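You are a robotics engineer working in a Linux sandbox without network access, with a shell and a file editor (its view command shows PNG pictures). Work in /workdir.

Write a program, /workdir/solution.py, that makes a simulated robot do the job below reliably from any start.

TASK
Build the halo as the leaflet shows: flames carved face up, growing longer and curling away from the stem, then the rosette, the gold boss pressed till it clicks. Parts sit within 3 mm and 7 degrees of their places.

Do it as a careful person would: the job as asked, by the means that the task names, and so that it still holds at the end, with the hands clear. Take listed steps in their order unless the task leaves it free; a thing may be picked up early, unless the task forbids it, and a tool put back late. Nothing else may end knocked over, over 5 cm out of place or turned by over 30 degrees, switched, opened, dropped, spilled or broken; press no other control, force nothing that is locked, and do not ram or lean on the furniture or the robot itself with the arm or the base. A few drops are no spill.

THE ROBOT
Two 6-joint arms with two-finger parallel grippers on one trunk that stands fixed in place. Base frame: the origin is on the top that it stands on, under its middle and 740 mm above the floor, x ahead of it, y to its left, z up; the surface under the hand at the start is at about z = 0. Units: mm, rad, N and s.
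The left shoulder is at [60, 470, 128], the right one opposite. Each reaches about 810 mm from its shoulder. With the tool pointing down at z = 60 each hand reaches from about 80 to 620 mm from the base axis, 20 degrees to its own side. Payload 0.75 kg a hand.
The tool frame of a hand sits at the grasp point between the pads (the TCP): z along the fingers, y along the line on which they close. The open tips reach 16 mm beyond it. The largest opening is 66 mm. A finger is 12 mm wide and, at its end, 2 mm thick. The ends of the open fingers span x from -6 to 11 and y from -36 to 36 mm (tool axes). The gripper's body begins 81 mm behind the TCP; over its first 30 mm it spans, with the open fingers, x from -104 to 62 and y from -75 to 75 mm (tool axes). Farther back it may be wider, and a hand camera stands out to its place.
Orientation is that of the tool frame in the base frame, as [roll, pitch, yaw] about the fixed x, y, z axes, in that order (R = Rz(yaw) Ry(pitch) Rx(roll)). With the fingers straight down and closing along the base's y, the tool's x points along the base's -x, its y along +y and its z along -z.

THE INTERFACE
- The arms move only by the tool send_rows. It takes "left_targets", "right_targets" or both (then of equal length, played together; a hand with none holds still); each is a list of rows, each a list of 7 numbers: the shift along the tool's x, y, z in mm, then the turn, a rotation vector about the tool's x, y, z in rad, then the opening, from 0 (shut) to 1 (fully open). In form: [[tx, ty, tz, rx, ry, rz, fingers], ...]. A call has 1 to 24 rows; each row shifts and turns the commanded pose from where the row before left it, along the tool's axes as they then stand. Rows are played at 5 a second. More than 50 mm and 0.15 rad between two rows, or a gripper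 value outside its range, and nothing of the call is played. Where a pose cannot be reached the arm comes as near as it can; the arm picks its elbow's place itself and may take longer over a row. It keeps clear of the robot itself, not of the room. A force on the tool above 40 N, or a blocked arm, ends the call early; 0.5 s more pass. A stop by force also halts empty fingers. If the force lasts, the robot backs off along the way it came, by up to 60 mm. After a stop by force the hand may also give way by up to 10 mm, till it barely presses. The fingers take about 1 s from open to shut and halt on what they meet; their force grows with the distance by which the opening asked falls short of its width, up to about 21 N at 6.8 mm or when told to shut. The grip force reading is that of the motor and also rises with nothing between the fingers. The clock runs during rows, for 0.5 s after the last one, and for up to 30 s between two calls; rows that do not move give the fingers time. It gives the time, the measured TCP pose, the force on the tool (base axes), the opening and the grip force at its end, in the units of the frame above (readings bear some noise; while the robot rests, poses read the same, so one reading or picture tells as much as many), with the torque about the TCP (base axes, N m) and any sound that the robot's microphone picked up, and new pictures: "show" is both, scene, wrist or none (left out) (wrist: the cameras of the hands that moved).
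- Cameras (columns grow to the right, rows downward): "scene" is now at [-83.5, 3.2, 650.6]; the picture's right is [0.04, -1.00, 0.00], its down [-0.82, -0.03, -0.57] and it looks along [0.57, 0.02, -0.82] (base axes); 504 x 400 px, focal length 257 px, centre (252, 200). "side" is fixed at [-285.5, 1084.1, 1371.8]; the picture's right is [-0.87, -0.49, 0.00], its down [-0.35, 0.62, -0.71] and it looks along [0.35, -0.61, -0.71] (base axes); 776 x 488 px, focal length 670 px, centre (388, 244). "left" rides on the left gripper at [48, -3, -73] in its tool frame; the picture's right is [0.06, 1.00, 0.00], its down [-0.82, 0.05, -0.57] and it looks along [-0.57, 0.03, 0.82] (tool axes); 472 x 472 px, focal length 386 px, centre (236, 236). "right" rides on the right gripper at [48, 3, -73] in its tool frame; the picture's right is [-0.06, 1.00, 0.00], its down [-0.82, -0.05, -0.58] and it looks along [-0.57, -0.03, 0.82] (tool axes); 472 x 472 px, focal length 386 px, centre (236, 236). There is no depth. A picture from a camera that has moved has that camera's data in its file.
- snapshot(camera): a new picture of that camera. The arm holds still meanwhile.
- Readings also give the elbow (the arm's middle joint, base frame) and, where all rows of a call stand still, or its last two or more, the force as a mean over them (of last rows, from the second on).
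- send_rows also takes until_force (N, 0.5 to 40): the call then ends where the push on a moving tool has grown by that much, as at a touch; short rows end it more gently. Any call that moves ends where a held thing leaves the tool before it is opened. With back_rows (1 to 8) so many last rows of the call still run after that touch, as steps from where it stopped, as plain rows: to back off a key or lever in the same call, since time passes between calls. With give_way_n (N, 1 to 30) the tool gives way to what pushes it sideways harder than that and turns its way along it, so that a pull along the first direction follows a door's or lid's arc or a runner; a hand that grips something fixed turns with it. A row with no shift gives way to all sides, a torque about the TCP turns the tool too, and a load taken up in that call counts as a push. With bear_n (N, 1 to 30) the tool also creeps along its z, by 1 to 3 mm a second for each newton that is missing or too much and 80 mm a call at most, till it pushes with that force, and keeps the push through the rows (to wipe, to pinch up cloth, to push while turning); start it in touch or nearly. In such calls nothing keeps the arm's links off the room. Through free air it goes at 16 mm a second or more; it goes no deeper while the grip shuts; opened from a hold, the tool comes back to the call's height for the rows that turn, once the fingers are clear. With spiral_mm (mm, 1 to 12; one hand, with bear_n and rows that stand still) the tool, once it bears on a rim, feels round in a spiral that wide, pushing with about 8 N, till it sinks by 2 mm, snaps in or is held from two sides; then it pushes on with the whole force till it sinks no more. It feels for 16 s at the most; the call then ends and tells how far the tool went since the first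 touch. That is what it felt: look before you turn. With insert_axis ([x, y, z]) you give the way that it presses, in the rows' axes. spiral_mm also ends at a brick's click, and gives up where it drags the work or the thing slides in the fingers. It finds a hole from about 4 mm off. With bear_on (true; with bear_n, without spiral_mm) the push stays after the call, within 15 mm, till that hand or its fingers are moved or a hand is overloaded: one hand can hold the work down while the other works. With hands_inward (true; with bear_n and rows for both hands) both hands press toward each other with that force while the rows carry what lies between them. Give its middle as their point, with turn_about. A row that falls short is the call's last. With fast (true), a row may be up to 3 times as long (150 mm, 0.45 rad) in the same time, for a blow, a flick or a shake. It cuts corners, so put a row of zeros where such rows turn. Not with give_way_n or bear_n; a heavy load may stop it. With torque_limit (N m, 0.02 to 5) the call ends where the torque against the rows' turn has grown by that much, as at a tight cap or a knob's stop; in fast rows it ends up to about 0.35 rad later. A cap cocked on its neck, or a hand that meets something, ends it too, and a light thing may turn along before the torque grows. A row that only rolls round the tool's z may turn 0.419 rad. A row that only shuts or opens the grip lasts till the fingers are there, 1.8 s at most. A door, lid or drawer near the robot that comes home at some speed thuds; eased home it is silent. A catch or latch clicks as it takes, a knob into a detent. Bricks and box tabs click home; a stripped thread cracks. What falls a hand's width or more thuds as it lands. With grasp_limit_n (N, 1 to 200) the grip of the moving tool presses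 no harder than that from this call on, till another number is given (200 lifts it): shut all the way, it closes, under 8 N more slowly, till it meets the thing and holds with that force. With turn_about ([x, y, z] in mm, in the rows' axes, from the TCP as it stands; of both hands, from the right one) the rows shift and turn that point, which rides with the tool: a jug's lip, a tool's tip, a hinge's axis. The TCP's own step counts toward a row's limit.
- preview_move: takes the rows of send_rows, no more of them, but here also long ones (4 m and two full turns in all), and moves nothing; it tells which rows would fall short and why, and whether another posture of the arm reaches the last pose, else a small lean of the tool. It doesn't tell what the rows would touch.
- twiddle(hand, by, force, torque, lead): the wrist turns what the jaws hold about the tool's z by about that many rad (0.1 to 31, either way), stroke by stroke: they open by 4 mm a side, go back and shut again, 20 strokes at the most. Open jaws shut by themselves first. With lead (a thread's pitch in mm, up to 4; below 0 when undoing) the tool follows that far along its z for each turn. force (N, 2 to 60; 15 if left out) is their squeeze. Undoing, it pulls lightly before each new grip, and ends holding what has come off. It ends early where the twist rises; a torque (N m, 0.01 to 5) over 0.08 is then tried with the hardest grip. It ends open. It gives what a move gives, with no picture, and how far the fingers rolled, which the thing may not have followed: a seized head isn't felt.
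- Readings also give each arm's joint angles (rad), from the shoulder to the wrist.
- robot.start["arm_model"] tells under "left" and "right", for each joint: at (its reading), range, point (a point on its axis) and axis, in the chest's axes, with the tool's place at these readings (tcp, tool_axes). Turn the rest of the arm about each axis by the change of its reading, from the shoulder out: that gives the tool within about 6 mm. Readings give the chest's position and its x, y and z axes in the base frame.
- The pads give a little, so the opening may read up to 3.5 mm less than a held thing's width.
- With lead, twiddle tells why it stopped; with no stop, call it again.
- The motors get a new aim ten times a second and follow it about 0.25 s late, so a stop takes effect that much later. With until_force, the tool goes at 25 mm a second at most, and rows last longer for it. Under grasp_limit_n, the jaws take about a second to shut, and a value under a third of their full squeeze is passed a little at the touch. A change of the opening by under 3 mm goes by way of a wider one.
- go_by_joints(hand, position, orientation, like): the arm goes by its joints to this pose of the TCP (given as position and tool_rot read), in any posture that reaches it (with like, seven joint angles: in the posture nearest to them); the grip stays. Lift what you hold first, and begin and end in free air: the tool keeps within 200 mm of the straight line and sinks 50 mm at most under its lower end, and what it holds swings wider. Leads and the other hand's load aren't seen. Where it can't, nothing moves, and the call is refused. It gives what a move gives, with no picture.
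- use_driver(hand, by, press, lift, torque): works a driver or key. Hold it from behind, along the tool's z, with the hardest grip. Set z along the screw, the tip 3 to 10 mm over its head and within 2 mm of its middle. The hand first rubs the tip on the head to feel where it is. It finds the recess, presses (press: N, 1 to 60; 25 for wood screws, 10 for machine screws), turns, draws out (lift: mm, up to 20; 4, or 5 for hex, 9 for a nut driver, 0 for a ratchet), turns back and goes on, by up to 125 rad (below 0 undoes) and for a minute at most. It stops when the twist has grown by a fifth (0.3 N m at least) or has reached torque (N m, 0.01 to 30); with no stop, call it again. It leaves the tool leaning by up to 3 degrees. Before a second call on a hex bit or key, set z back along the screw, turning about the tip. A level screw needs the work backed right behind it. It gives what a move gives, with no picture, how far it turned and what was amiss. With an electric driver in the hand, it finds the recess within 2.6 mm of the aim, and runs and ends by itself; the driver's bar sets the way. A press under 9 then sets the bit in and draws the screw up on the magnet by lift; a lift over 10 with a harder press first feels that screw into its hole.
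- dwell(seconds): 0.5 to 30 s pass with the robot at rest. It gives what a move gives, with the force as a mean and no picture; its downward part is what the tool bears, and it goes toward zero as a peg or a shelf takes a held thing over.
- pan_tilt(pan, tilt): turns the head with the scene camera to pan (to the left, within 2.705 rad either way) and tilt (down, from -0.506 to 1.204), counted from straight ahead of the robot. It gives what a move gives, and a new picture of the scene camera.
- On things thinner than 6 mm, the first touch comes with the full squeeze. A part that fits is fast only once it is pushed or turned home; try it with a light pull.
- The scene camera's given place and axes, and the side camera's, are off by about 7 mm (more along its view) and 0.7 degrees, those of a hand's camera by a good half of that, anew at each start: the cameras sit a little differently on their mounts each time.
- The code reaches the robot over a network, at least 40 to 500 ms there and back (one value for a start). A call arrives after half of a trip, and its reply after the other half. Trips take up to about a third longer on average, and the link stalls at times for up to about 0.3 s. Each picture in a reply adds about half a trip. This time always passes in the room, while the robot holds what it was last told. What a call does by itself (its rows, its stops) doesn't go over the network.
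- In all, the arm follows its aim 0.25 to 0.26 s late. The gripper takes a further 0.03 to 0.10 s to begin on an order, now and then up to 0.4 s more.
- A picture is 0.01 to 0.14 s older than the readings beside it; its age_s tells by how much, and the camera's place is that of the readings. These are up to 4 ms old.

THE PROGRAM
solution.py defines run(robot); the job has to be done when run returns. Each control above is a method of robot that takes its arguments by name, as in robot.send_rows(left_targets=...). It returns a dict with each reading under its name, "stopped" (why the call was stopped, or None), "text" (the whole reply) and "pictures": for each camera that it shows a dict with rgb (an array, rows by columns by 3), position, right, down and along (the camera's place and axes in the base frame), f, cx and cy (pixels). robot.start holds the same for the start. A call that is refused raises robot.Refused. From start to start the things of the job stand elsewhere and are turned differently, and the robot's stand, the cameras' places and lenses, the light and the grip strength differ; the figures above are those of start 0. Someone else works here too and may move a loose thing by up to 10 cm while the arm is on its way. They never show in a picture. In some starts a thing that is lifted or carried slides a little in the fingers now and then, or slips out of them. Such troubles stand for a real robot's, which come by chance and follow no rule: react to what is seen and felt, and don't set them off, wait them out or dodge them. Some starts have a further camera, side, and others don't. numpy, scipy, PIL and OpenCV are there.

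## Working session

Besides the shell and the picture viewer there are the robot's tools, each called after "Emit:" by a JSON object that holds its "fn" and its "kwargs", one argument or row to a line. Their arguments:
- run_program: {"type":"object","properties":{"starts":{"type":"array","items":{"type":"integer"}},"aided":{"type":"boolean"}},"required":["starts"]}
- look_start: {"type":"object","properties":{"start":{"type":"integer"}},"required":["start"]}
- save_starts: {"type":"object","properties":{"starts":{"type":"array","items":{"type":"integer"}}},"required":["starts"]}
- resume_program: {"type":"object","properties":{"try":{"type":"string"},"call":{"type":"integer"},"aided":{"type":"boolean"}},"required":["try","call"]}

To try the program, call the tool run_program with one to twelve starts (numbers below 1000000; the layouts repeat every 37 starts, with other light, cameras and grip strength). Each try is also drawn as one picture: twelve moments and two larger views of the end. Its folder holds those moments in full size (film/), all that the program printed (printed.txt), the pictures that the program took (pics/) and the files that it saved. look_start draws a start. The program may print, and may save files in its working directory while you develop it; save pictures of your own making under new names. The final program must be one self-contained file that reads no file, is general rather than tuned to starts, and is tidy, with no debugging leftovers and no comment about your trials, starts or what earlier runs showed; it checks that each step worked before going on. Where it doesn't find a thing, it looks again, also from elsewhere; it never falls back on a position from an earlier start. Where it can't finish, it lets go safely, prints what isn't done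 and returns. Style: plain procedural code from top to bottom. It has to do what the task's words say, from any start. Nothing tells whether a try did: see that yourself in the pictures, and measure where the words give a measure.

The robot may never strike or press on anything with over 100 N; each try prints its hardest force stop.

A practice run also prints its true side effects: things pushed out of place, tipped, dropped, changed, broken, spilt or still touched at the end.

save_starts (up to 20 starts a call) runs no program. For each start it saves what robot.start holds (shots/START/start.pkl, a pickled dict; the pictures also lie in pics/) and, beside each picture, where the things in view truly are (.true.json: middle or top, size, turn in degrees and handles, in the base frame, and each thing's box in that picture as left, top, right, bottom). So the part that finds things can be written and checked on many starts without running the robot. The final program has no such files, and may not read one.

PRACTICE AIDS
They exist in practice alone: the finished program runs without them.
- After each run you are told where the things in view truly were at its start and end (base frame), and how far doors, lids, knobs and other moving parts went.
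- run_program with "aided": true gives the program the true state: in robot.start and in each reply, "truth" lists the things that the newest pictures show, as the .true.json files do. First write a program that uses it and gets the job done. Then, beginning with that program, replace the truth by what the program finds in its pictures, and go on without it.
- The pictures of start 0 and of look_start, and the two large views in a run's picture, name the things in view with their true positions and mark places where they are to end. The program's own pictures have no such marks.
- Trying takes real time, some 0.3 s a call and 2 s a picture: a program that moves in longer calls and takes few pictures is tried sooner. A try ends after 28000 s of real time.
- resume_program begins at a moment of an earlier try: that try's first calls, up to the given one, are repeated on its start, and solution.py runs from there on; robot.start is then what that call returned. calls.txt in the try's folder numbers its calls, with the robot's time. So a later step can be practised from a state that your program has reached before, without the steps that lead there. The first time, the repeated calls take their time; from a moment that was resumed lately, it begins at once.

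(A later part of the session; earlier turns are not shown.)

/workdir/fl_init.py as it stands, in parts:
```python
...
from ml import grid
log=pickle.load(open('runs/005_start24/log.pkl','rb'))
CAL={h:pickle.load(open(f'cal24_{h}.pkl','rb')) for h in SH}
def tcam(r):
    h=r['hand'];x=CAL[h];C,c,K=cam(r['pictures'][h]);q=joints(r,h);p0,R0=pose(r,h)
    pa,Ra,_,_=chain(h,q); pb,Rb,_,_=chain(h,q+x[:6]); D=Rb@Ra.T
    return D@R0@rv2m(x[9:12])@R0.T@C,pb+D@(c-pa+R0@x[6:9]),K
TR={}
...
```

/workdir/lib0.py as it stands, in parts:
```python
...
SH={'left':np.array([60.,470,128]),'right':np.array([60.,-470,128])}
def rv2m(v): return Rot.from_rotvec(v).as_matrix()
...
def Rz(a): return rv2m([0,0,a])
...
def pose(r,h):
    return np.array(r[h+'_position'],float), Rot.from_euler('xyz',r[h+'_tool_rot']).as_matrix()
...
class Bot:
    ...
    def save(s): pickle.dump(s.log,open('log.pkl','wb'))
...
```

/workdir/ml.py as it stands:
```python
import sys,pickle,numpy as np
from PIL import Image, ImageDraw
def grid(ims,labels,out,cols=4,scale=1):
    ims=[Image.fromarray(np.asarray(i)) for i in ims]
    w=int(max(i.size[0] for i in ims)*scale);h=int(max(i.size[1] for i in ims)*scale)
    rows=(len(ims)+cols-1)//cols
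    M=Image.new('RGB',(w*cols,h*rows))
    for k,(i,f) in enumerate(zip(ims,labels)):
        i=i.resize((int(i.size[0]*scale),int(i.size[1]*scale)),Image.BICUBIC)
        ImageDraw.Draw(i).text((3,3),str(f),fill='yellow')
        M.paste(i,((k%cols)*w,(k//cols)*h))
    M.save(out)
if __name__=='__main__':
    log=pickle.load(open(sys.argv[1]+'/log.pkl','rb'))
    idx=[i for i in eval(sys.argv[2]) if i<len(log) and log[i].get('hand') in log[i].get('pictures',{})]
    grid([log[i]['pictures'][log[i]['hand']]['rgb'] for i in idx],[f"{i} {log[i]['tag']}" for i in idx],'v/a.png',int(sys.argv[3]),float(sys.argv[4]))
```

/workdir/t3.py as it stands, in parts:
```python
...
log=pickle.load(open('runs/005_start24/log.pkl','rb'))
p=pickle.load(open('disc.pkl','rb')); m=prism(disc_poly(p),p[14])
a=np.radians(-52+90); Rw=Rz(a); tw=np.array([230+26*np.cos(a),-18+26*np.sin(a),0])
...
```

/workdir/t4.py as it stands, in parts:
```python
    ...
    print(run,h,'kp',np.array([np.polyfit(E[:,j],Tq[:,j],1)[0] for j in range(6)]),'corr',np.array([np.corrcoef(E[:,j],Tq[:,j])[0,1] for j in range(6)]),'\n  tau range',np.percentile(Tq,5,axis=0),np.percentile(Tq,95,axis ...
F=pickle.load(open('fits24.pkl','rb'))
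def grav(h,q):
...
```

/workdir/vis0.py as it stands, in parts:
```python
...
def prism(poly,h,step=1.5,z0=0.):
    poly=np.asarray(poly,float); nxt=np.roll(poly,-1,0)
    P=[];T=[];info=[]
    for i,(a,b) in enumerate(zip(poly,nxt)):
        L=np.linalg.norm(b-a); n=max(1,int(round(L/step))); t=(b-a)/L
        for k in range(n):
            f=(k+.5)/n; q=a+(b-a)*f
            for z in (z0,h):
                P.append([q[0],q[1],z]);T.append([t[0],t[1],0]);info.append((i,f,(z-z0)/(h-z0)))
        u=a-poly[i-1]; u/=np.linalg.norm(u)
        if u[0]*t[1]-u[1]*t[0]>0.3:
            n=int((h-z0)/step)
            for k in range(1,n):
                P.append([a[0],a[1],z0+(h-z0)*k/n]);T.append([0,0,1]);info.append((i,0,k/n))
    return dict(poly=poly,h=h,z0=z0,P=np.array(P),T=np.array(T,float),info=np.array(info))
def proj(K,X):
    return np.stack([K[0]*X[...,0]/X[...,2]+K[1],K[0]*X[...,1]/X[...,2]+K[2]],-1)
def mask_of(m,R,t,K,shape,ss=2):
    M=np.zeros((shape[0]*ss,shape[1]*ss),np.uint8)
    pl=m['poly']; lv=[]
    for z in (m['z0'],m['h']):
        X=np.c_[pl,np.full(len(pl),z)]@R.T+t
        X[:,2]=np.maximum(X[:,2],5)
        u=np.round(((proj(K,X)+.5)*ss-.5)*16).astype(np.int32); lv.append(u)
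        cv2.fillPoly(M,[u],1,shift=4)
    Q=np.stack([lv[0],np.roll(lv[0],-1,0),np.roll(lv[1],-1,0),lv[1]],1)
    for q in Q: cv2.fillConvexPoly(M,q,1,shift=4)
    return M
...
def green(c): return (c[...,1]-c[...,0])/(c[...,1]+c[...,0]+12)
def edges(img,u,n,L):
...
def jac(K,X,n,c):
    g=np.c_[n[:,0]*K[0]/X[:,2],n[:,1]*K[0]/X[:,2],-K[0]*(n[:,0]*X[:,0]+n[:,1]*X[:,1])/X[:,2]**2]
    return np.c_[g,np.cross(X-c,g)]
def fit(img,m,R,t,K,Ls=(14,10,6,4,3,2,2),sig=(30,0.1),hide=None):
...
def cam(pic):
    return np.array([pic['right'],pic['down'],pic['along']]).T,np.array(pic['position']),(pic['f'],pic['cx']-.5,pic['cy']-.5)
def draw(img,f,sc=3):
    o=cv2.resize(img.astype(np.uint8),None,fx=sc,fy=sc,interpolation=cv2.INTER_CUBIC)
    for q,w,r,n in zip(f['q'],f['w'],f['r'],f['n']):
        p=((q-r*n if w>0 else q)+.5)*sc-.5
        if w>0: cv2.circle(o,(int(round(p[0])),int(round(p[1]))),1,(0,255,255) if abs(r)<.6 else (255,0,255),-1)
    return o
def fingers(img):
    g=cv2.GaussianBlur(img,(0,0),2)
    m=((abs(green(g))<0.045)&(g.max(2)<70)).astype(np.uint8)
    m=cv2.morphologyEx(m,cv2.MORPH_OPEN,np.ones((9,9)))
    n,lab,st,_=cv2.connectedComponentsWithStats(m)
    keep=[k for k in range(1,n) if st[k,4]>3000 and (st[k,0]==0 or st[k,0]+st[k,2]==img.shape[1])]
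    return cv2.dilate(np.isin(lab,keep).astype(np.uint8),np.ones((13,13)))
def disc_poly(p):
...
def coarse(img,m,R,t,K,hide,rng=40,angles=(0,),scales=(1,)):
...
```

View /workdir/v/a.png

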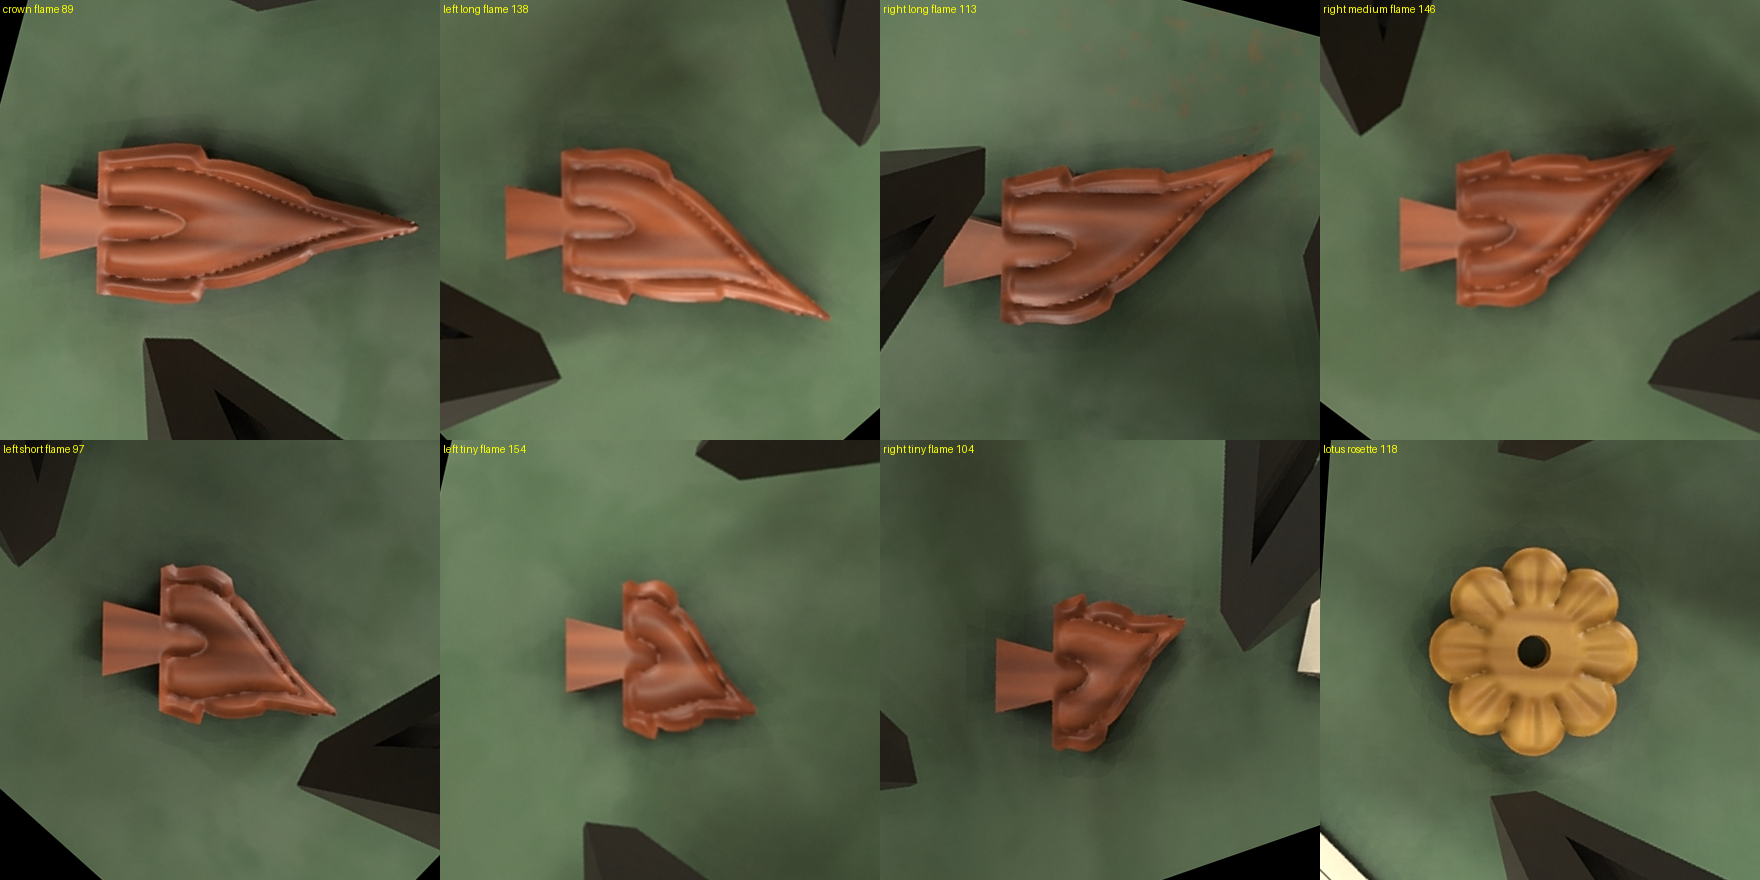

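```bash
cd /workdir; python3 - <<'E'
import re
s=open('vis0.py').read()
s=s.replace("""    return dict(poly=poly,h=h,z0=z0,P=np.array(P),T=np.array(T,float),info=np.array(info))""","""    return dict(poly=poly,h=h,z0=z0,P=np.array(P),T=np.array(T,float),info=np.array(info),hv=np.full(len(poly),h))""")
s=s.replace("""    for z in (m['z0'],m['h']):
        X=np.c_[pl,np.full(len(pl),z)]@R.T+t""","""    for z in (np.full(len(pl),m['z0']),m['hv']):
        X=np.c_[pl,z]@R.T+t""")
open('vis0.py','w').write(s)
E
cat > ba_fl.py <<'E'
from fl_init import *
import sys
ims,lab=pickle.load(open('orth.pkl','rb'))
log30=pickle.load(open('runs/004_start30/log.pkl','rb'))
def init(k,flip):
    g=green(cv2.GaussianBlur(ims[k].astype(np.float32),(0,0),1))
    m=cv2.morphologyEx((g<-.08).astype(np.uint8),cv2.MORPH_OPEN,np.ones((2,2)))
    n,l,st,_=cv2.connectedComponentsWithStats(m); m=(l==l[220,220]).astype(np.uint8)
    c=max(cv2.findContours(m,cv2.RETR_EXTERNAL,cv2.CHAIN_APPROX_NONE)[0],key=len)[:,0].astype(float)
    P=np.c_[c[:,0]/4-55,55-c[:,1]/4]
    x0=P[:,0].min(); e=P[P[:,0]<x0+1]; o=np.array([x0+14.4,(e[:,1].min()+e[:,1].max())/2])
    P=(P-o)*[1,flip]
    if np.sum(P[:,0]*np.roll(P[:,1],-1)-P[:,1]*np.roll(P[:,0],-1))<0: P=P[::-1]
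    P=np.roll(P,-P[:,0].argmin(),0); B=P[(P[:,0]>0.8)]
    B=cv2.approxPolyDP(B.astype(np.float32),0.35,False)[:,0].astype(float)
    out=[B[0]]
    for a,b in zip(B,B[1:]):
        n=int(np.ceil(np.linalg.norm(b-a)/7))
        out+=[a+(b-a)*(i+1)/n for i in range(n)]
    B=np.array(out);B[0,0]=B[-1,0]=0
    return B
def build(B,g):
    n,e,L,ht,hb=g[:5]
    pl=np.r_[[[0,n],[-L,e],[-L,-e],[0,-n],[0,-n-.01]],B,[[0,n+.01]]]
    hv=np.r_[[ht]*4,[hb]*(len(B)+2)]
    return pl,hv
def pts(pl,hv,info):
    k=info[:,0].astype(int);f=info[:,1]
    return np.c_[pl[k]+(np.roll(pl,-1,0)[k]-pl[k])*f[:,None],info[:,2]*(hv[k]+(np.roll(hv,-1)[k]-hv[k])*f)]
def model(B,g,flip):
    pl,hv=build(B,g); m=prism(pl,16,1.0); m['hv']=hv; m['P']=pts(pl,hv,m['info'])
    if flip<0:
        m['poly']=pl*[1,-1];m['P']=m['P']*[1,-1,1];m['T']=m['T']*[1,-1,1]
    return m
TR30={t['name']:t for r in log30[:3] for t in r['truth']}
for r in log30:
    for t in r.get('truth',[]): TR30[t['name']]=t
res={}
for size,k,fl in (('crown',0,1),('long',1,1),('medium',3,-1),('short',4,1),('tiny',5,1)):
    B=init(k,fl); g=np.array([5.7,9.2,14.4,16,14.5,-.25]); V=[]
    for L,T,cal in ((log,TR,1),(log30,TR30,0)):
      for i,r in enumerate(L):
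        if size not in r['tag'] or (size=='crown' and not cal): continue
        flip=-1 if r['tag'].startswith('right') else 1
        m=model(B,g,flip); t=T[r['tag']]; pic=r['pictures'][r['hand']]
        C,c,K=tcam(r) if cal else cam(pic)
        Rw=Rz(np.radians(t['yaw'])); mid=(m['poly'].min(0)+m['poly'].max(0))/2; tw=np.r_[t['centre'][:2],0]-Rw@np.r_[mid,0]
        R=C.T@Rw;tt=C.T@(tw-c);img=pic['rgb'].astype(np.float32);hide=fingers(img)
        s,R1,t1=coarse(img,m,R,tt,K,hide,angles=np.radians([-6,-3,0,3,6]),scales=(1,) if cal else (.96,1,1.04))
        V.append(dict(i=i,img=img,K=K,R0=R,t0=tt,R=R1,t=t1,hide=hide,flip=flip,cal=cal,up=C[2],hc=c[2]))
    for it in range(9):
        ms={f:model(B,g,f) for f in (1,-1)}
        nb=B.size; N=nb+6+6*len(V); H=np.zeros((N,N)); b=np.zeros(N); allr=[]
        x=np.r_[B.ravel(),g]
        for j,v in enumerate(V):
            m=ms[v['flip']]
            f=fit(v['img'],m,v['R'],v['t'],v['K'],Ls=(8,5,3) if it<2 else (3,2),sig=(1,.01),hide=v['hide']); v['f']=f;R=v['R']=f['R'];t=v['t']=f['t']
            info=m['info'][f['i']]; P=m['P'][f['i']]; X=P@R.T+t
            r=((f['q']-proj(v['K'],X))*f['n']).sum(1)-g[5]; Jp=jac(v['K'],X,f['n'],t)
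            G=(Jp[:,:3]@R)*[1,v['flip'],1]; P0=pts(*build(B,g),info)
            Js=np.zeros((len(r),nb+6))
            for a in range(nb+5):
                y=x.copy();y[a]+=.01; Js[:,a]=((pts(*build(y[:nb].reshape(-1,2),y[nb:]),info)-P0)*G).sum(1)/.01
            Js[:,-1]=1
            J=np.c_[Js,Jp]; W=f['w']/(1+(r/(1 if it<3 else .6))**2)**2/.5**2; idx=np.r_[:nb+6,nb+6+6*j:nb+12+6*j]
            H[np.ix_(idx,idx)]+=J.T@(J*W[:,None]); b[idx]+=J.T@(W*r); allr.append(r[f['w']>0])
            up=v['up']; s=(.5,.003) if v['cal'] else (8,.06)
            Jq=np.zeros((4,6));Jq[0,:3]=up; z=R[:,2];Jq[1:,3:]=-np.array([[0,-z[2],z[1]],[z[2],0,-z[0]],[-z[1],z[0],0]])
            rq=np.r_[-(up@t+v['hc']),up-z];Wq=1/np.array([s[0],s[1],s[1],s[1]])**2; ii=idx[-6:]
            H[np.ix_(ii,ii)]+=Jq.T@(Jq*Wq[:,None]);b[ii]+=Jq.T@(Wq*rq)
        H[np.arange(nb),np.arange(nb)]+=30; H[0,0]+=1e8;H[nb-2,nb-2]+=1e8
        H[nb+5,nb+5]+=1/.01**2;b[nb+5]+=(-.26-g[5])/.01**2
        d=np.linalg.solve(H+1e-6*np.eye(N),b); B=B+d[:nb].reshape(-1,2);g=g+d[nb:nb+6]
        for j,v in enumerate(V):
            e=d[nb+6+6*j:nb+12+6*j];v['R']=rv2m(e[3:])@v['R'];v['t']=v['t']+e[:3]
    print(size,len(B),g,np.ptp(build(B,g)[0],axis=0),'med',np.median(abs(np.concatenate(allr))),[round(float(np.median(abs(a))),2) for a in allr])
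    res[size]=(B,g)
    if size=='long': grid([draw(v['img'],v['f'],2)[100:700,170:770] for v in V[:12]],[v['i'] for v in V],'v/a.png',4,.75)
pickle.dump(res,open('flames.pkl','wb'))
E
time python3 ba_fl.py
```

```text
crown 36 [ 6.02  9.4  14.25 15.83 13.47 -0.26] [95.02 40.85] med 0.2821982298541894 [0.28, 0.26, 0.27, 0.32, 0.27, 0.26, 0.33, 0.28]
long 36 [ 6.    9.32 13.71 16.05 13.75 -0.26] [81.53 45.07] med 0.2800244081844083 [0.31, 0.28, 0.24, 0.29, 0.28, 0.28, 0.26, 0.28, 0.33, 0.29, 0.26, 0.26, 0.31, 0.26, 0.27, 0.28, 0.32, 0.25, 0.29, 0.3, 0.29, 0.27, 0.28, 0.26]
medium 33 [ 5.97  9.28 13.65 15.71 13.46 -0.26] [69.03 40.98] med 0.2740564176737485 [0.31, 0.26, 0.27, 0.27, 0.3, 0.27, 0.29, 0.26, 0.3, 0.28, 0.25, 0.27, 0.26, 0.27, 0.27, 0.23]
short 29 [ 6.05  9.41 13.9  16.29 13.87 -0.26] [58.71 40.26] med 0.27653361790576125 [0.28, 0.28, 0.25, 0.33, 0.23, 0.23, 0.31, 0.28, 0.28, 0.3, 0.29, 0.22, 0.32, 0.31, 0.25, 0.26]
tiny 24 [ 5.91  9.33 13.94 16.11 13.64 -0.26] [47.48 40.05] med 0.2853753624425092 [0.3, 0.25, 0.31, 0.29, 0.25, 0.27, 0.32, 0.26, 0.33, 0.32, 0.27, 0.29, 0.3, 0.33, 0.31, 0.29, 0.34, 0.3, 0.24, 0.26, 0.27, 0.25]
real	0m52.458s
user	1m12.408s
sys	0m1.887s
```

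View /workdir/v/a.png

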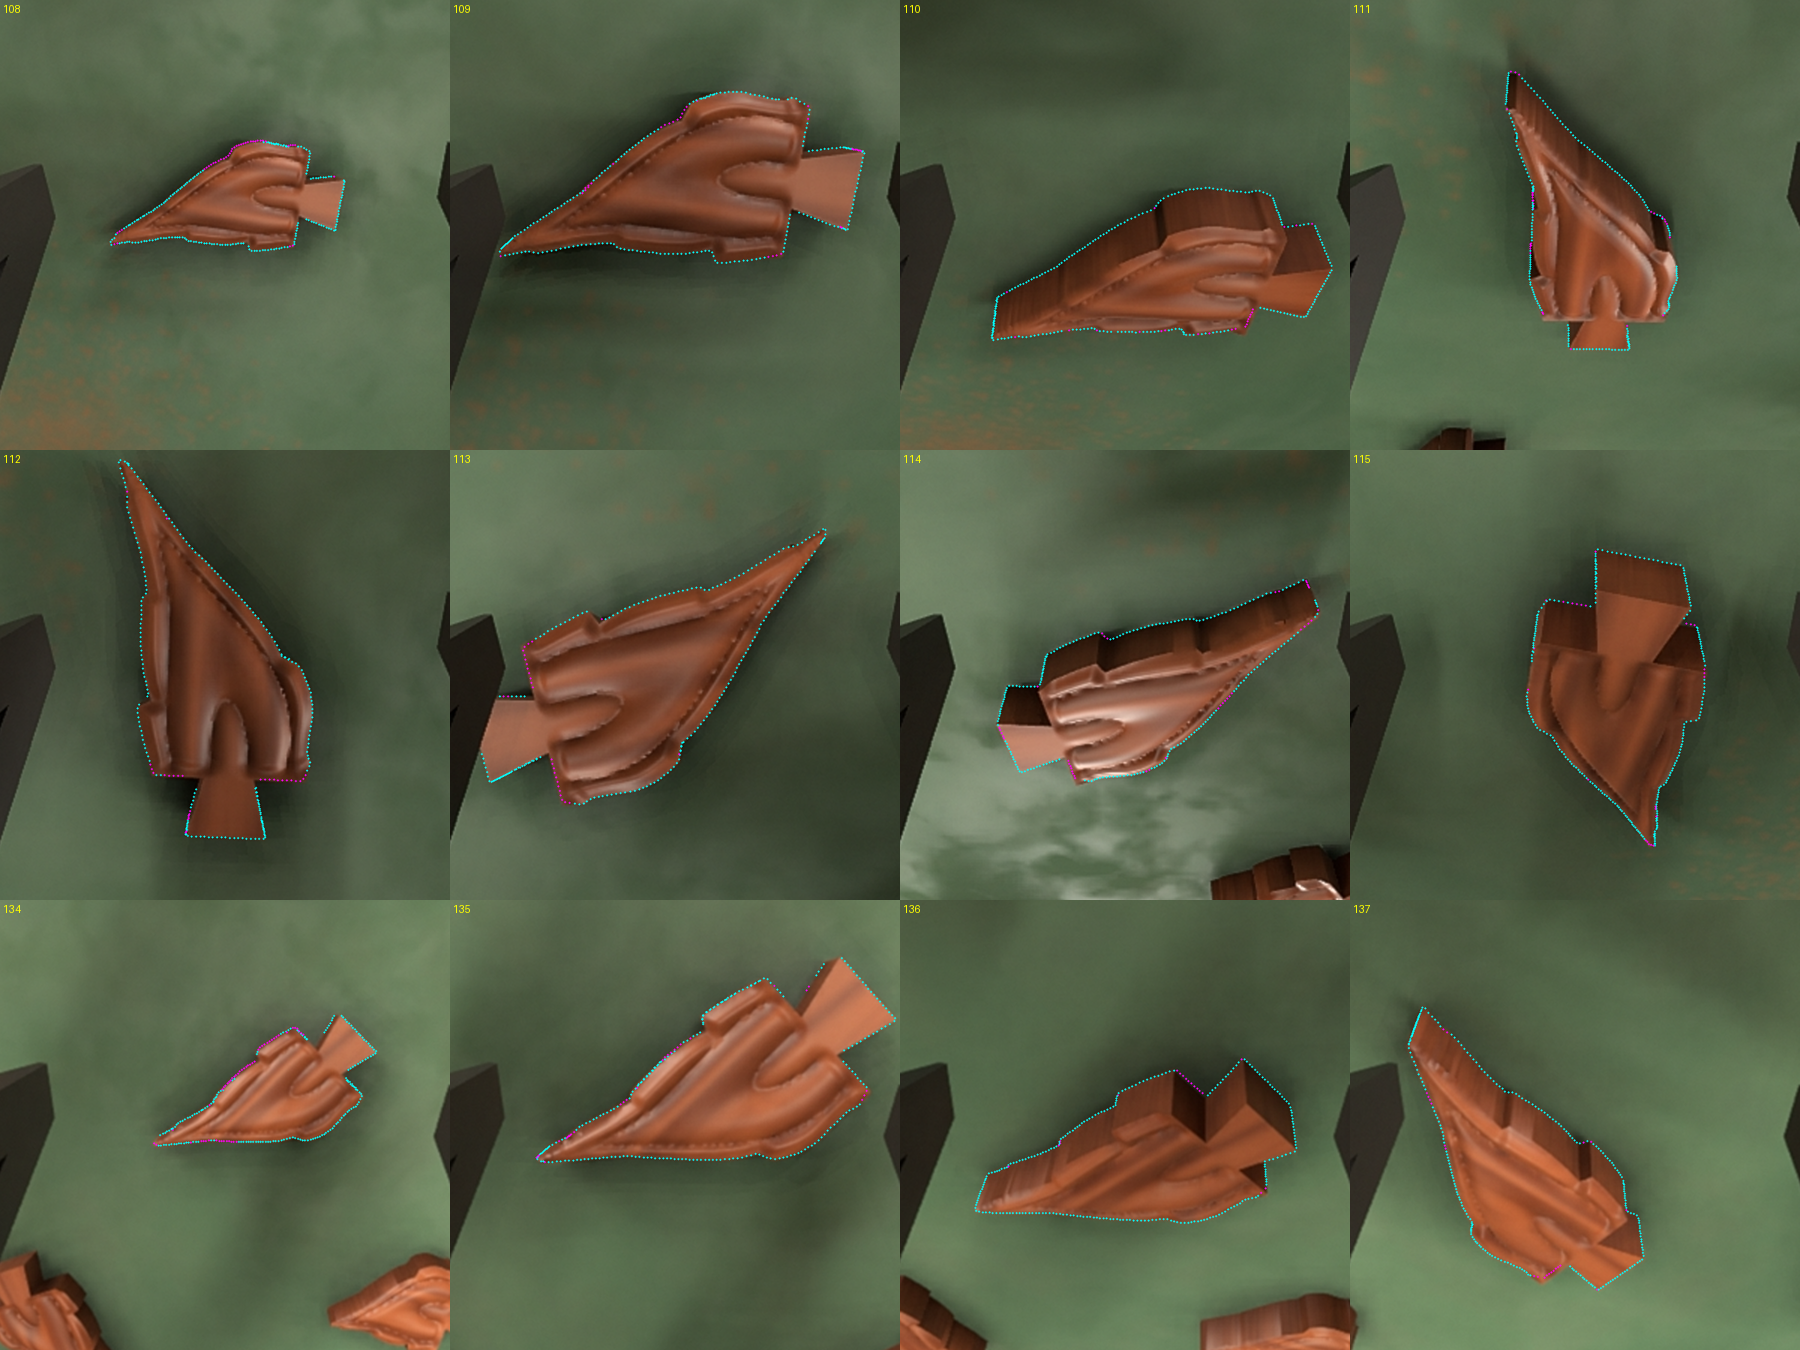

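```bash
cd /workdir; cat > t5.py <<'E'
from vis0 import *
F=pickle.load(open('fits24.pkl','rb'));log=pickle.load(open('runs/005_start24/log.pkl','rb'))
p=pickle.load(open('disc.pkl','rb'));m=prism(disc_poly(p),p[14])
from scipy.optimize import least_squares
for gam in (1,2.2):
  V=[]
  for f in F:
    if f['tag']!='disc': continue
    img=log[f['i']]['pictures'][f['h']]['rgb'].astype(np.float32);hide=fingers(img)
    if gam!=1: img=(img/100)**gam*100
    g=fit(img,m,f['f']['R'],f['f']['t'],f['K'],Ls=(2,2),hide=hide)
    e,w,a,b=edges(img,g['u'],g['n'],2); g['con']=(b.sum(1)-a.sum(1))/(b.sum(1)+a.sum(1)); g['K']=f['K']; V.append(g)
  def res(x,only=None):
    o=[]
    pt=x[:14].copy();pb=pt.copy();pb[[0,2,3,4]]+=x[16:20]
    A=disc_poly(pt);B=disc_poly(pb)
    for j,g in enumerate(V):
        info=m['info'][g['i']];k=info[:,0].astype(int);f=info[:,1:2];z=info[:,2:3]
        P=np.c_[(A[k]+(np.roll(A,-1,0)[k]-A[k])*f)*z+(B[k]+(np.roll(B,-1,0)[k]-B[k])*f)*(1-z),z*x[14]]
        d=x[24+6*j:30+6*j];X=P@(rv2m(d[3:])@g['R']).T+g['t']+d[:3]
        r2=(X[:,0]**2+X[:,1]**2)/X[:,2]**2; X=X*np.c_[1+x[21]*r2,1+x[21]*r2,r2*0+1]
        K=(g['K'][0],g['K'][1],g['K'][2])
        o.append((((g['q']-proj(K,X))*g['n']).sum(1)-x[15]-x[20]*g['con'])*np.sqrt(g['w']))
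    o.append([(x[0]-65)*100,(x[1]-36)*100]);o.append((x[5:14]-p[5:14])*.3);o.append(x[22:24])
    return np.concatenate(o)
  x=np.r_[p,np.zeros(8+6*len(V))]
  for it in range(4):
    r=res(x);J=np.array([(res(x+1e-4*e)-r)/1e-4 for e in np.eye(len(x))]).T;W=1/(1+(r/.5)**2)**2
    x=x-np.linalg.solve(J.T@(J*W[:,None]),J.T@(W*r))
  print(gam,x[:16],'bottom',x[16:20],'con',x[20],'k1',x[21],np.median(abs(r[r!=0])))
E
time python3 t5.py
python3 - <<'E'
import pickle,numpy as np,cv2
from ml import grid
log=pickle.load(open('/workdir/runs/004_start30/log.pkl','rb'))
g=lambda i:(np.clip(log[i]['pictures'][log[i]['hand']]['rgb']/140,0,1)**.6*255).astype(np.uint8)
grid([g(55),g(57),g(58),g(60)],[55,57,58,60],'/workdir/v/a.png',2,1.5)
E
```

```text
1 [ 65.    36.     6.02   9.54  14.02  16.83  65.1   15.54  71.33  10.97  95.06  11.01 116.98  21.1   15.19   0.07] bottom [-0.02  0.04  0.05 -0.01] con -0.34280526174963355 k1 0.0002795213603433294 0.11105835358049951
2.2 [ 65.    36.     6.01   9.58  14.03  16.84  65.12  15.56  71.28  10.95  95.2   11.04 117.    21.15  15.17   0.03] bottom [ 0.01  0.05  0.03 -0.01] con 0.08357335246251946 k1 0.0017162134102663977 0.13928319851845405
real	0m23.238s
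user	0m23.692s
sys	0m0.411s
```

View /workdir/v/a.png

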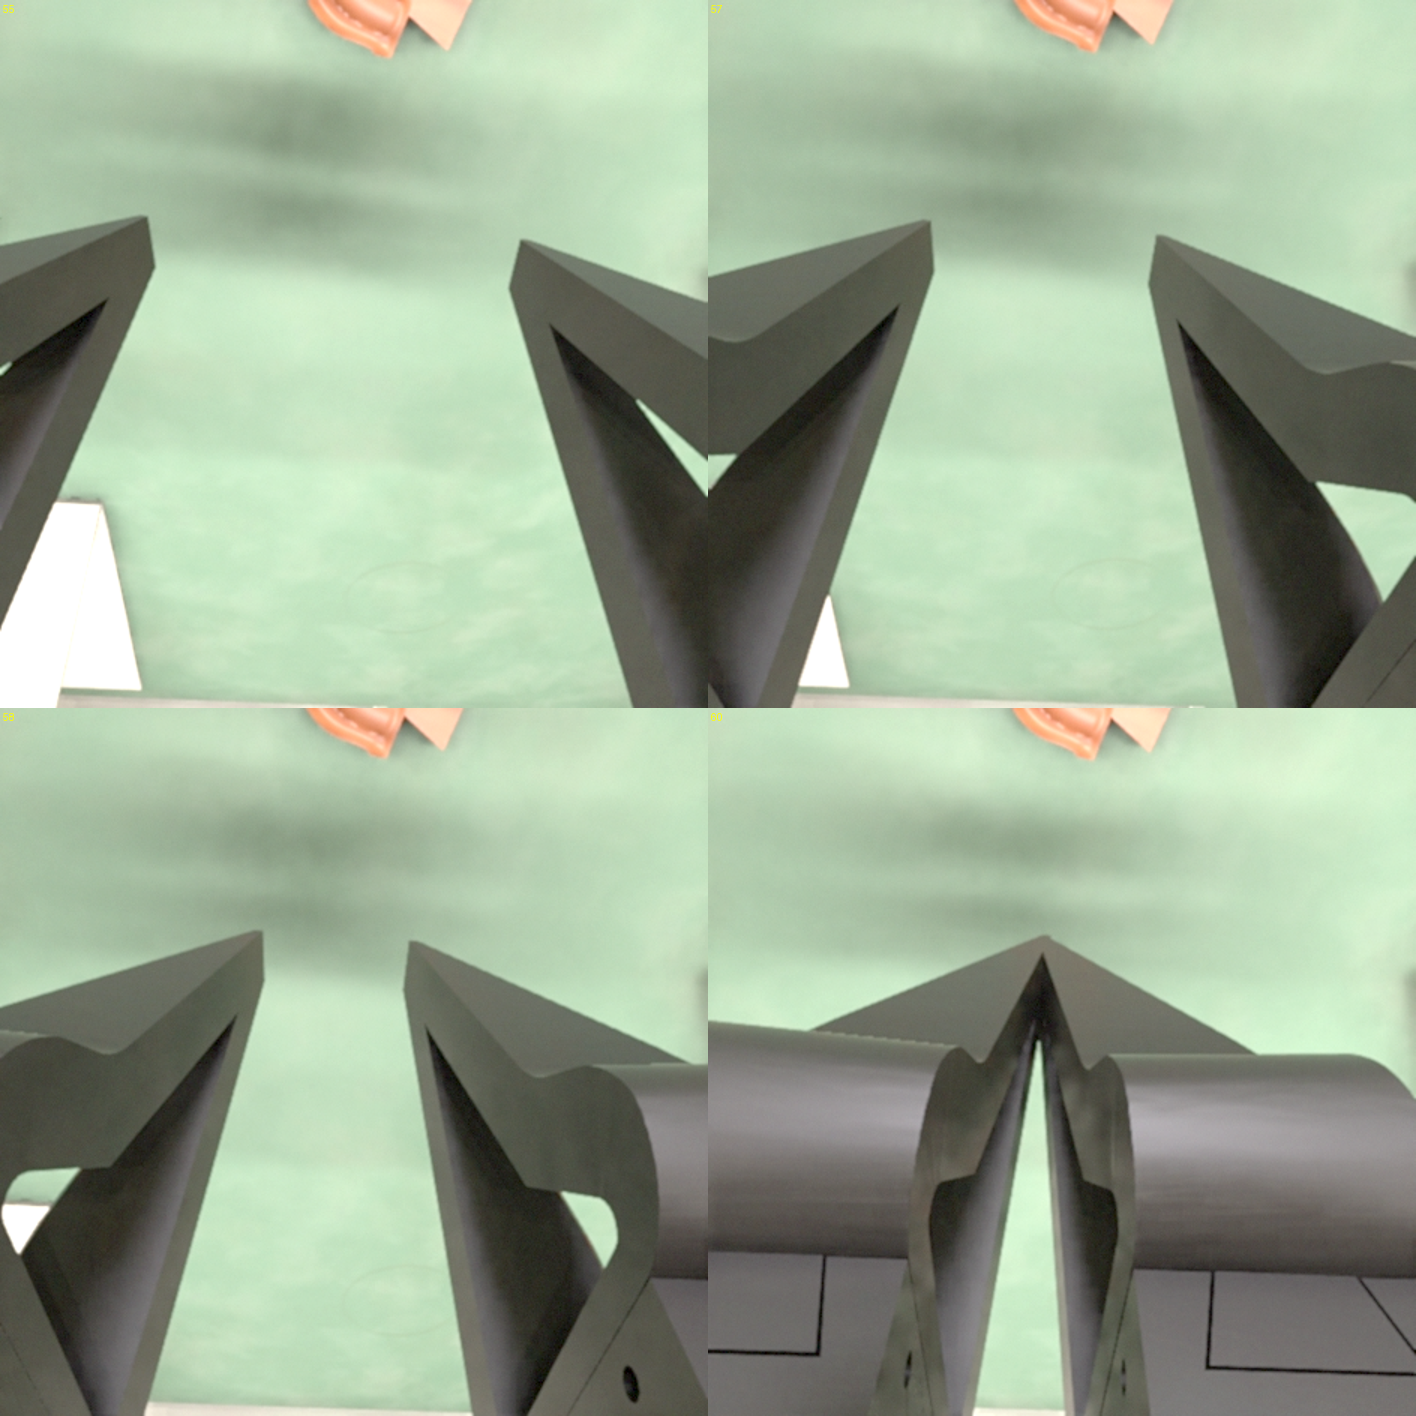

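```bash
cd /workdir; cat > t6.py <<'E'
from vis0 import *
log=pickle.load(open('runs/004_start30/log.pkl','rb'))
r=log[55];C,c,K=cam(r['pictures']['left']);p,R=pose(r,'left');Ct=R.T@C;ct=R.T@(c-p);print(Ct,ct)
def ray(u): return Ct@[((u[0]+.5)/1.5-.5-K[1])/K[0],((u[1]+.5)/1.5-.5-K[2])/K[0],1]
def line(obs,side):
    A=[];b=[]
    for o,u,v in obs:
        n=np.cross(ray(u),ray(v));n/=np.linalg.norm(n);A.append(n);b.append(n@(ct-[0,side*o/2,0]))
    A=np.array(A);b=np.array(b)
    return [np.r_[np.linalg.lstsq(A[:,:2],b-A[:,2]*z,rcond=None)[0],z] for z in (24,14,4,-16)]
print('outer+x L',line([(66.1,(140,216),(0,246)),(26.1,(256,222),(0,298)),(0,(332,228),(102,321))],-1))
print('outer+x R',line([(66.1,(528,240),(707,302)),(26.1,(417,233),(692,355)),(0,(343,230),(548,345))],1))
print('inner-x L',line([(66.1,(155,267),(0,628)),(26.1,(264,274),(146,705))],-1))
print('inner-x R',line([(66.1,(509,288),(634,707)),(26.1,(404,281),(471,705))],1))
print('inner+x L',line([(66.1,(147,218),(0,283)),(26.1,(260,224),(110,346))],-1))
ims=[]
for s in range(0,12):
    st=pickle.load(open(f'shots/{s}/start.pkl','rb'))
    for h in SH: ims.append((np.clip(st['pictures'][h]['rgb'][110:230]/140,0,1)**.6*255).astype(np.uint8))
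from ml import grid
grid(ims,range(24),'v/a.png',4,1)
E
python3 t6.py
```

```text
[[ 0.06 -0.82 -0.57]
 [ 1.    0.05  0.03]
 [ 0.   -0.58  0.82]] [ 48.06  -3.02 -72.12]
outer+x L [array([ 8.1 , -3.03, 24.  ]), array([10.12, -7.35, 14.  ]), array([ 12.14, -11.68,   4.  ]), array([ 16.18, -20.34, -16.  ])]
outer+x R [array([ 7.22, -2.81, 24.  ]), array([ 9.33,  1.28, 14.  ]), array([11.44,  5.37,  4.  ]), array([ 15.66,  13.54, -16.  ])]
inner-x L [array([-2.25, -3.62, 24.  ]), array([-5.75, -4.55, 14.  ]), array([-9.24, -5.49,  4.  ]), array([-16.22,  -7.36, -16.  ])]
inner-x R [array([-3.69, -3.45, 24.  ]), array([-7.12, -2.54, 14.  ]), array([-10.55,  -1.63,   4.  ]), array([-17.4,   0.2, -16. ])]
inner+x L [array([ 6.71, -4.73, 24.  ]), array([ 8.7 , -5.76, 14.  ]), array([10.7, -6.8,  4. ]), array([ 14.69,  -8.86, -16.  ])]
```

View /workdir/v/a.png

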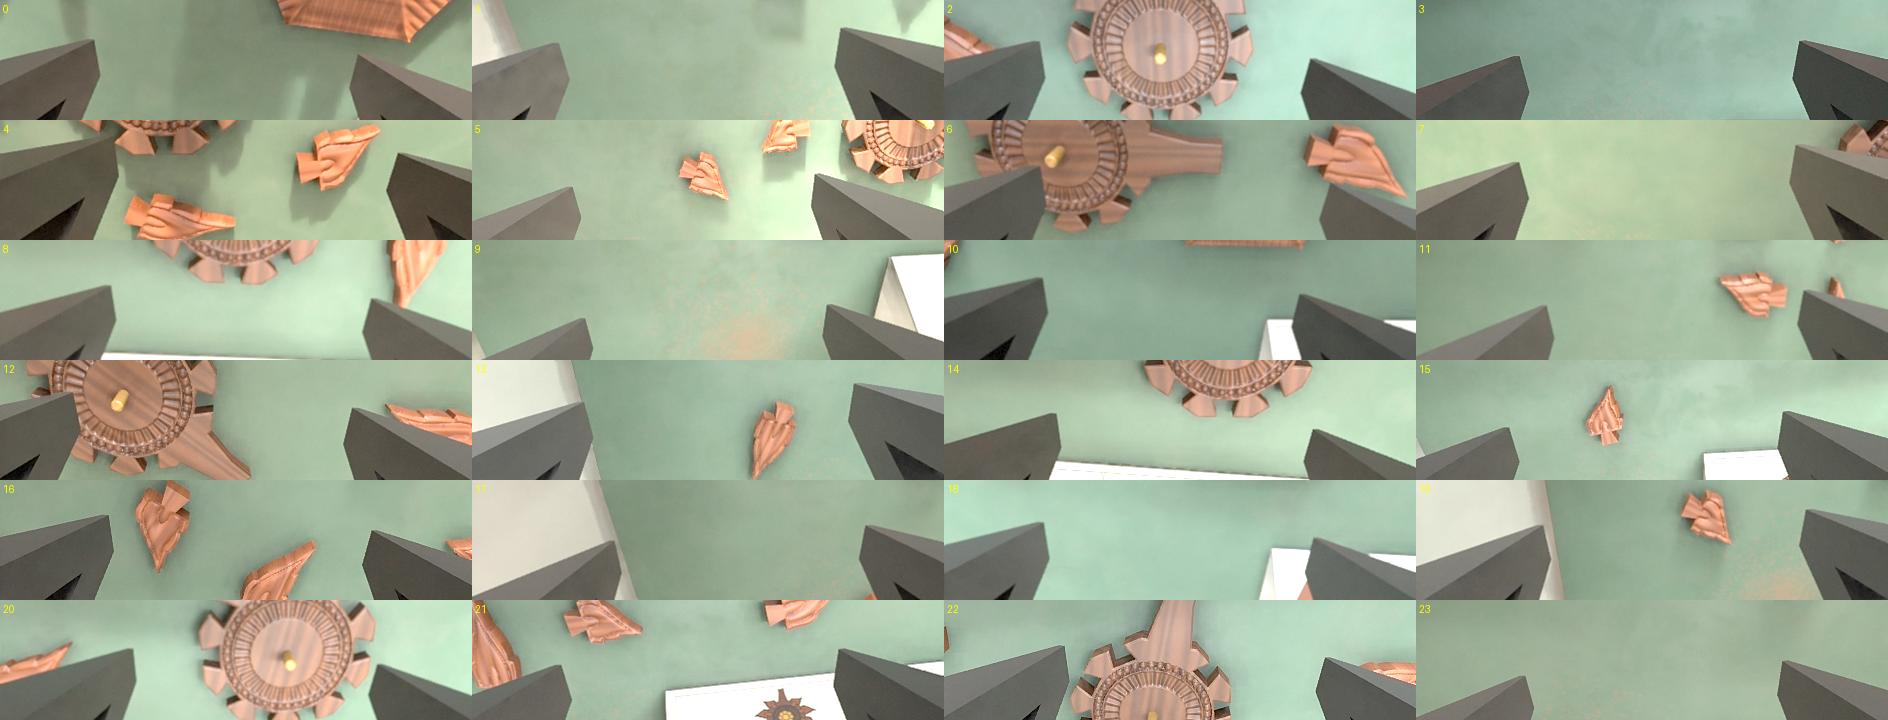

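```bash
cd /workdir; cat > t7.py <<'E'
from vis0 import *
from scipy.optimize import least_squares
def fpts(o,g):
    P=[];T=[];N=[]
    for sd in(-1,1):
        for s in np.arange(1.5,45,1.):
            P.append([g[0]+g[1]*s,sd*(o/2+g[2]+g[3]*s),-s]);T.append([g[1],sd*g[3],-1]);N.append([1,0,0])
            P.append([-g[4]-g[5]*s,sd*(o/2+g[6]+g[7]*s),-s]);T.append([-g[5],sd*g[7],-1]);N.append([0,-sd,0])
        for x in np.arange(-4,4.1,.5):
            P.append([x,sd*(o/2+g[6]),0]);T.append([1,0,0]);N.append([0,-sd,0])
    return np.array(P),np.array(T),np.array(N,float)
def meas(img,o,g,R,t,K,L):
    P,T,N=fpts(o,g);X=P@R.T+t;u=proj(K,X);d=proj(K,X+.1*T@R.T)-u;d/=np.linalg.norm(d,axis=1)[:,None];n=np.c_[d[:,1],-d[:,0]]
    n*=np.sign(((proj(K,X+.1*N@R.T)-u)*n).sum(1))[:,None]
    ok=(u>4).all(1)&(u<467).all(1)&((N[:,0]==0)|(P[:,2]>-28))
    s=np.arange(-L-2,L+2.1,.5);q=(u[:,None]+s[None,:,None]*n[:,None]).astype(np.float32)
    pr=cv2.remap(img,q[...,0],q[...,1],cv2.INTER_LINEAR,borderMode=cv2.BORDER_REPLICATE)
    gr=np.linalg.norm(pr[:,2:]-pr[:,:-2],axis=2);j=gr[:,3:-3].argmax(1)+3;r=np.arange(len(u))
    w=gr[r[:,None],j[:,None]+np.arange(-3,4)]**2;e=s[j+1]+(w*np.arange(-3,4)*.5).sum(1)/w.sum(1)
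    return np.flatnonzero(ok),(u+e[:,None]*n)[ok],n[ok]
def mount(r,h):
    C,c,K=cam(r['pictures'][h]);p,R=pose(r,h);return R.T@C,R.T@(c-p),K
log=pickle.load(open('runs/004_start30/log.pkl','rb'))
Ct,ct,K=mount(log[55],'left');R=Ct.T;t=R@(np.array([2.5,-3.4,24])-ct)
g=np.array([5,.205,.6,.42,5,.345,0,.093]);rv=np.zeros(3)
for L in (8,5,3,2,2):
    M=[(log[i]['left_opening'],*meas(cv2.GaussianBlur(log[i]['pictures']['left']['rgb'].astype(np.float32),(0,0),.7),log[i]['left_opening'],g,rv2m(rv)@R,t,K,L)) for i in (55,56,57,58,59)]
    def res(x): return np.r_[np.concatenate([((q-proj(K,fpts(o,x[:8])[0][i]@(rv2m(x[11:])@R).T+x[8:11]))*n).sum(1) for o,i,q,n in M]),(x[0]-x[4])*10,x[11:]/.007*.5,(x[2]-1.2)*10]
    s=least_squares(res,np.r_[g,t,rv],loss='cauchy',f_scale=.5);g=s.x[:8];t=s.x[8:11];rv=s.x[11:]
print(np.round(g,3).tolist(),t,np.degrees(rv),Ct@t+ct,np.median(abs(s.fun)))
out={h:[] for h in SH}
for st in range(37):
    r=pickle.load(open(f'shots/{st}/start.pkl','rb'))
    for h in SH:
        Ct,ct,K=mount(r,h);R=Ct.T;t=R@(np.array([2.5,0,19])-ct);img=cv2.GaussianBlur(r['pictures'][h]['rgb'].astype(np.float32),(0,0),.7)
        for L in (30,30,20,10,5,3,2):
            i,q,n=meas(img,66,g,R,t,K,L);P=fpts(66,g)[0][i]@R.T
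            s=least_squares(lambda x:((q-proj(K,P+x))*n).sum(1),t,loss='cauchy',f_scale=max(.5,L/5));t=s.x
        if np.median(abs(s.fun))<.6: out[h].append(np.r_[Ct@t+ct,ct,np.median(abs(s.fun))])
for h in SH: o=np.array(out[h]);print(h,len(o),o.mean(0),o.std(0),[np.corrcoef(o[:,k],o[:,k+3])[0,1] for k in range(3)])
E
time python3 t7.py
```

```text
[4.975, 0.19, 1.206, 0.459, 4.975, 0.368, -0.102, 0.102] [ -3.38 -18.26 105.08] [ 0.02 -0.51  0.25] [ 2.42 -3.83 24.32] 0.1199549019487023
left 36 [  3.78  -0.18  16.97  47.76  -2.92 -72.01   0.27] [2.23 2.92 4.22 0.39 0.4  0.19 0.11] [np.float64(0.11836225971454044), np.float64(0.4070098522587545), np.float64(0.03293335996992824)]
right 36 [  3.5    0.67  15.62  47.75   2.74 -72.9    0.23] [3.44 3.03 3.75 0.62 0.8  0.18 0.09] [np.float64(0.16599519989691205), np.float64(0.08943602960995352), np.float64(0.30718426349596256)]
real	0m11.409s
user	0m13.592s
sys	0m0.332s
```

```bash
cd /workdir; cat > t8.py <<'E'
from lib0 import *
from PIL import Image, ImageDraw
F=[f for f in pickle.load(open('fits24.pkl','rb')) if 11<=f['i']<=83]
q=np.array([f['q'] for f in F])*1000;qc=np.array([f['qc'] for f in F])*1000
im=Image.new('RGB',(1500,1200),'white');d=ImageDraw.Draw(im)
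for j in range(6):
    o=qc[0,j]; y0=100+200*j
    sc=80/max(abs(q[:,j]-o).max(),abs(qc[:,j]-o).max())
    d.text((0,y0-90),f'j{j} range {80/sc:.0f}',fill='black')
    for a,c in((q,'red'),(qc,'blue')):
        P=[(20+20*i,y0-(a[i,j]-o)*sc) for i in range(len(a))];d.line(P,fill=c)
        for p in P:d.ellipse([p[0]-2,p[1]-2,p[0]+2,p[1]+2],fill=c)
im.save('v/a.png')
for j in (0,1,2,4): print(j,np.round(np.diff(q[:,j])).astype(int))
E
python3 t8.py
```

```text
0 [ 0 -4  0  0 -2 -1  0  0  0  0  1  0  0  2  2  2  0  3  0  0  0  0  0 -2  0  0  0  0  0  0  0  0  0  0  0  0 -1  0  0  0 -2  0  0  0  0  0  0  0  0  0  0  0  0  0  0  0
  0  0  0  0  0  0  0  0  0  0  0  0  0  0  0  0]
1 [ 0  0  0  0  2  1  0  0  0  0  0  0  0  0  0  0  0  0  0  0  0  0  0  0  0  0  2  5  0  4  0  0  0  0  0  0  0  0  0 -2  0 -2 -1  0  0  0  0  0  0  0  0 -2  0  0  0  0
  0  0  0  0  0  0  2  0  0  0  0  0  0  0  0  0]
2 [  0   0   0  -1  -4  -2   0   0  -1   0   0   3   0   4   1   6   1   6   0   0   0   0  -6  -1  -2  -5  -9  -7   0  -9   0  -2   2   9   9   1   9  -2   2  11   5   5
   0   0  -7   0  -7 -10  -2   0  -2  -9  -5  -7  -2   2   0   0   5   9   5   2   2   7   0   7   0   0   0  -9  -2   0]
4 [ 0  0  0  0  2  2  0  1  0  0  0 -3  0 -2  0 -3  0 -2  0  0  0  0  2  1  0  2  4  1  2  4  0  0  0 -4 -5  0 -2  2  0 -4 -1 -2  0  0  2  0  3  4  3  4  1  9  5  9 -2 -2
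 -5 -3 -5 -9 -5 -2 -5 -6 -3 -5  0  1  7  7  2  4]
```

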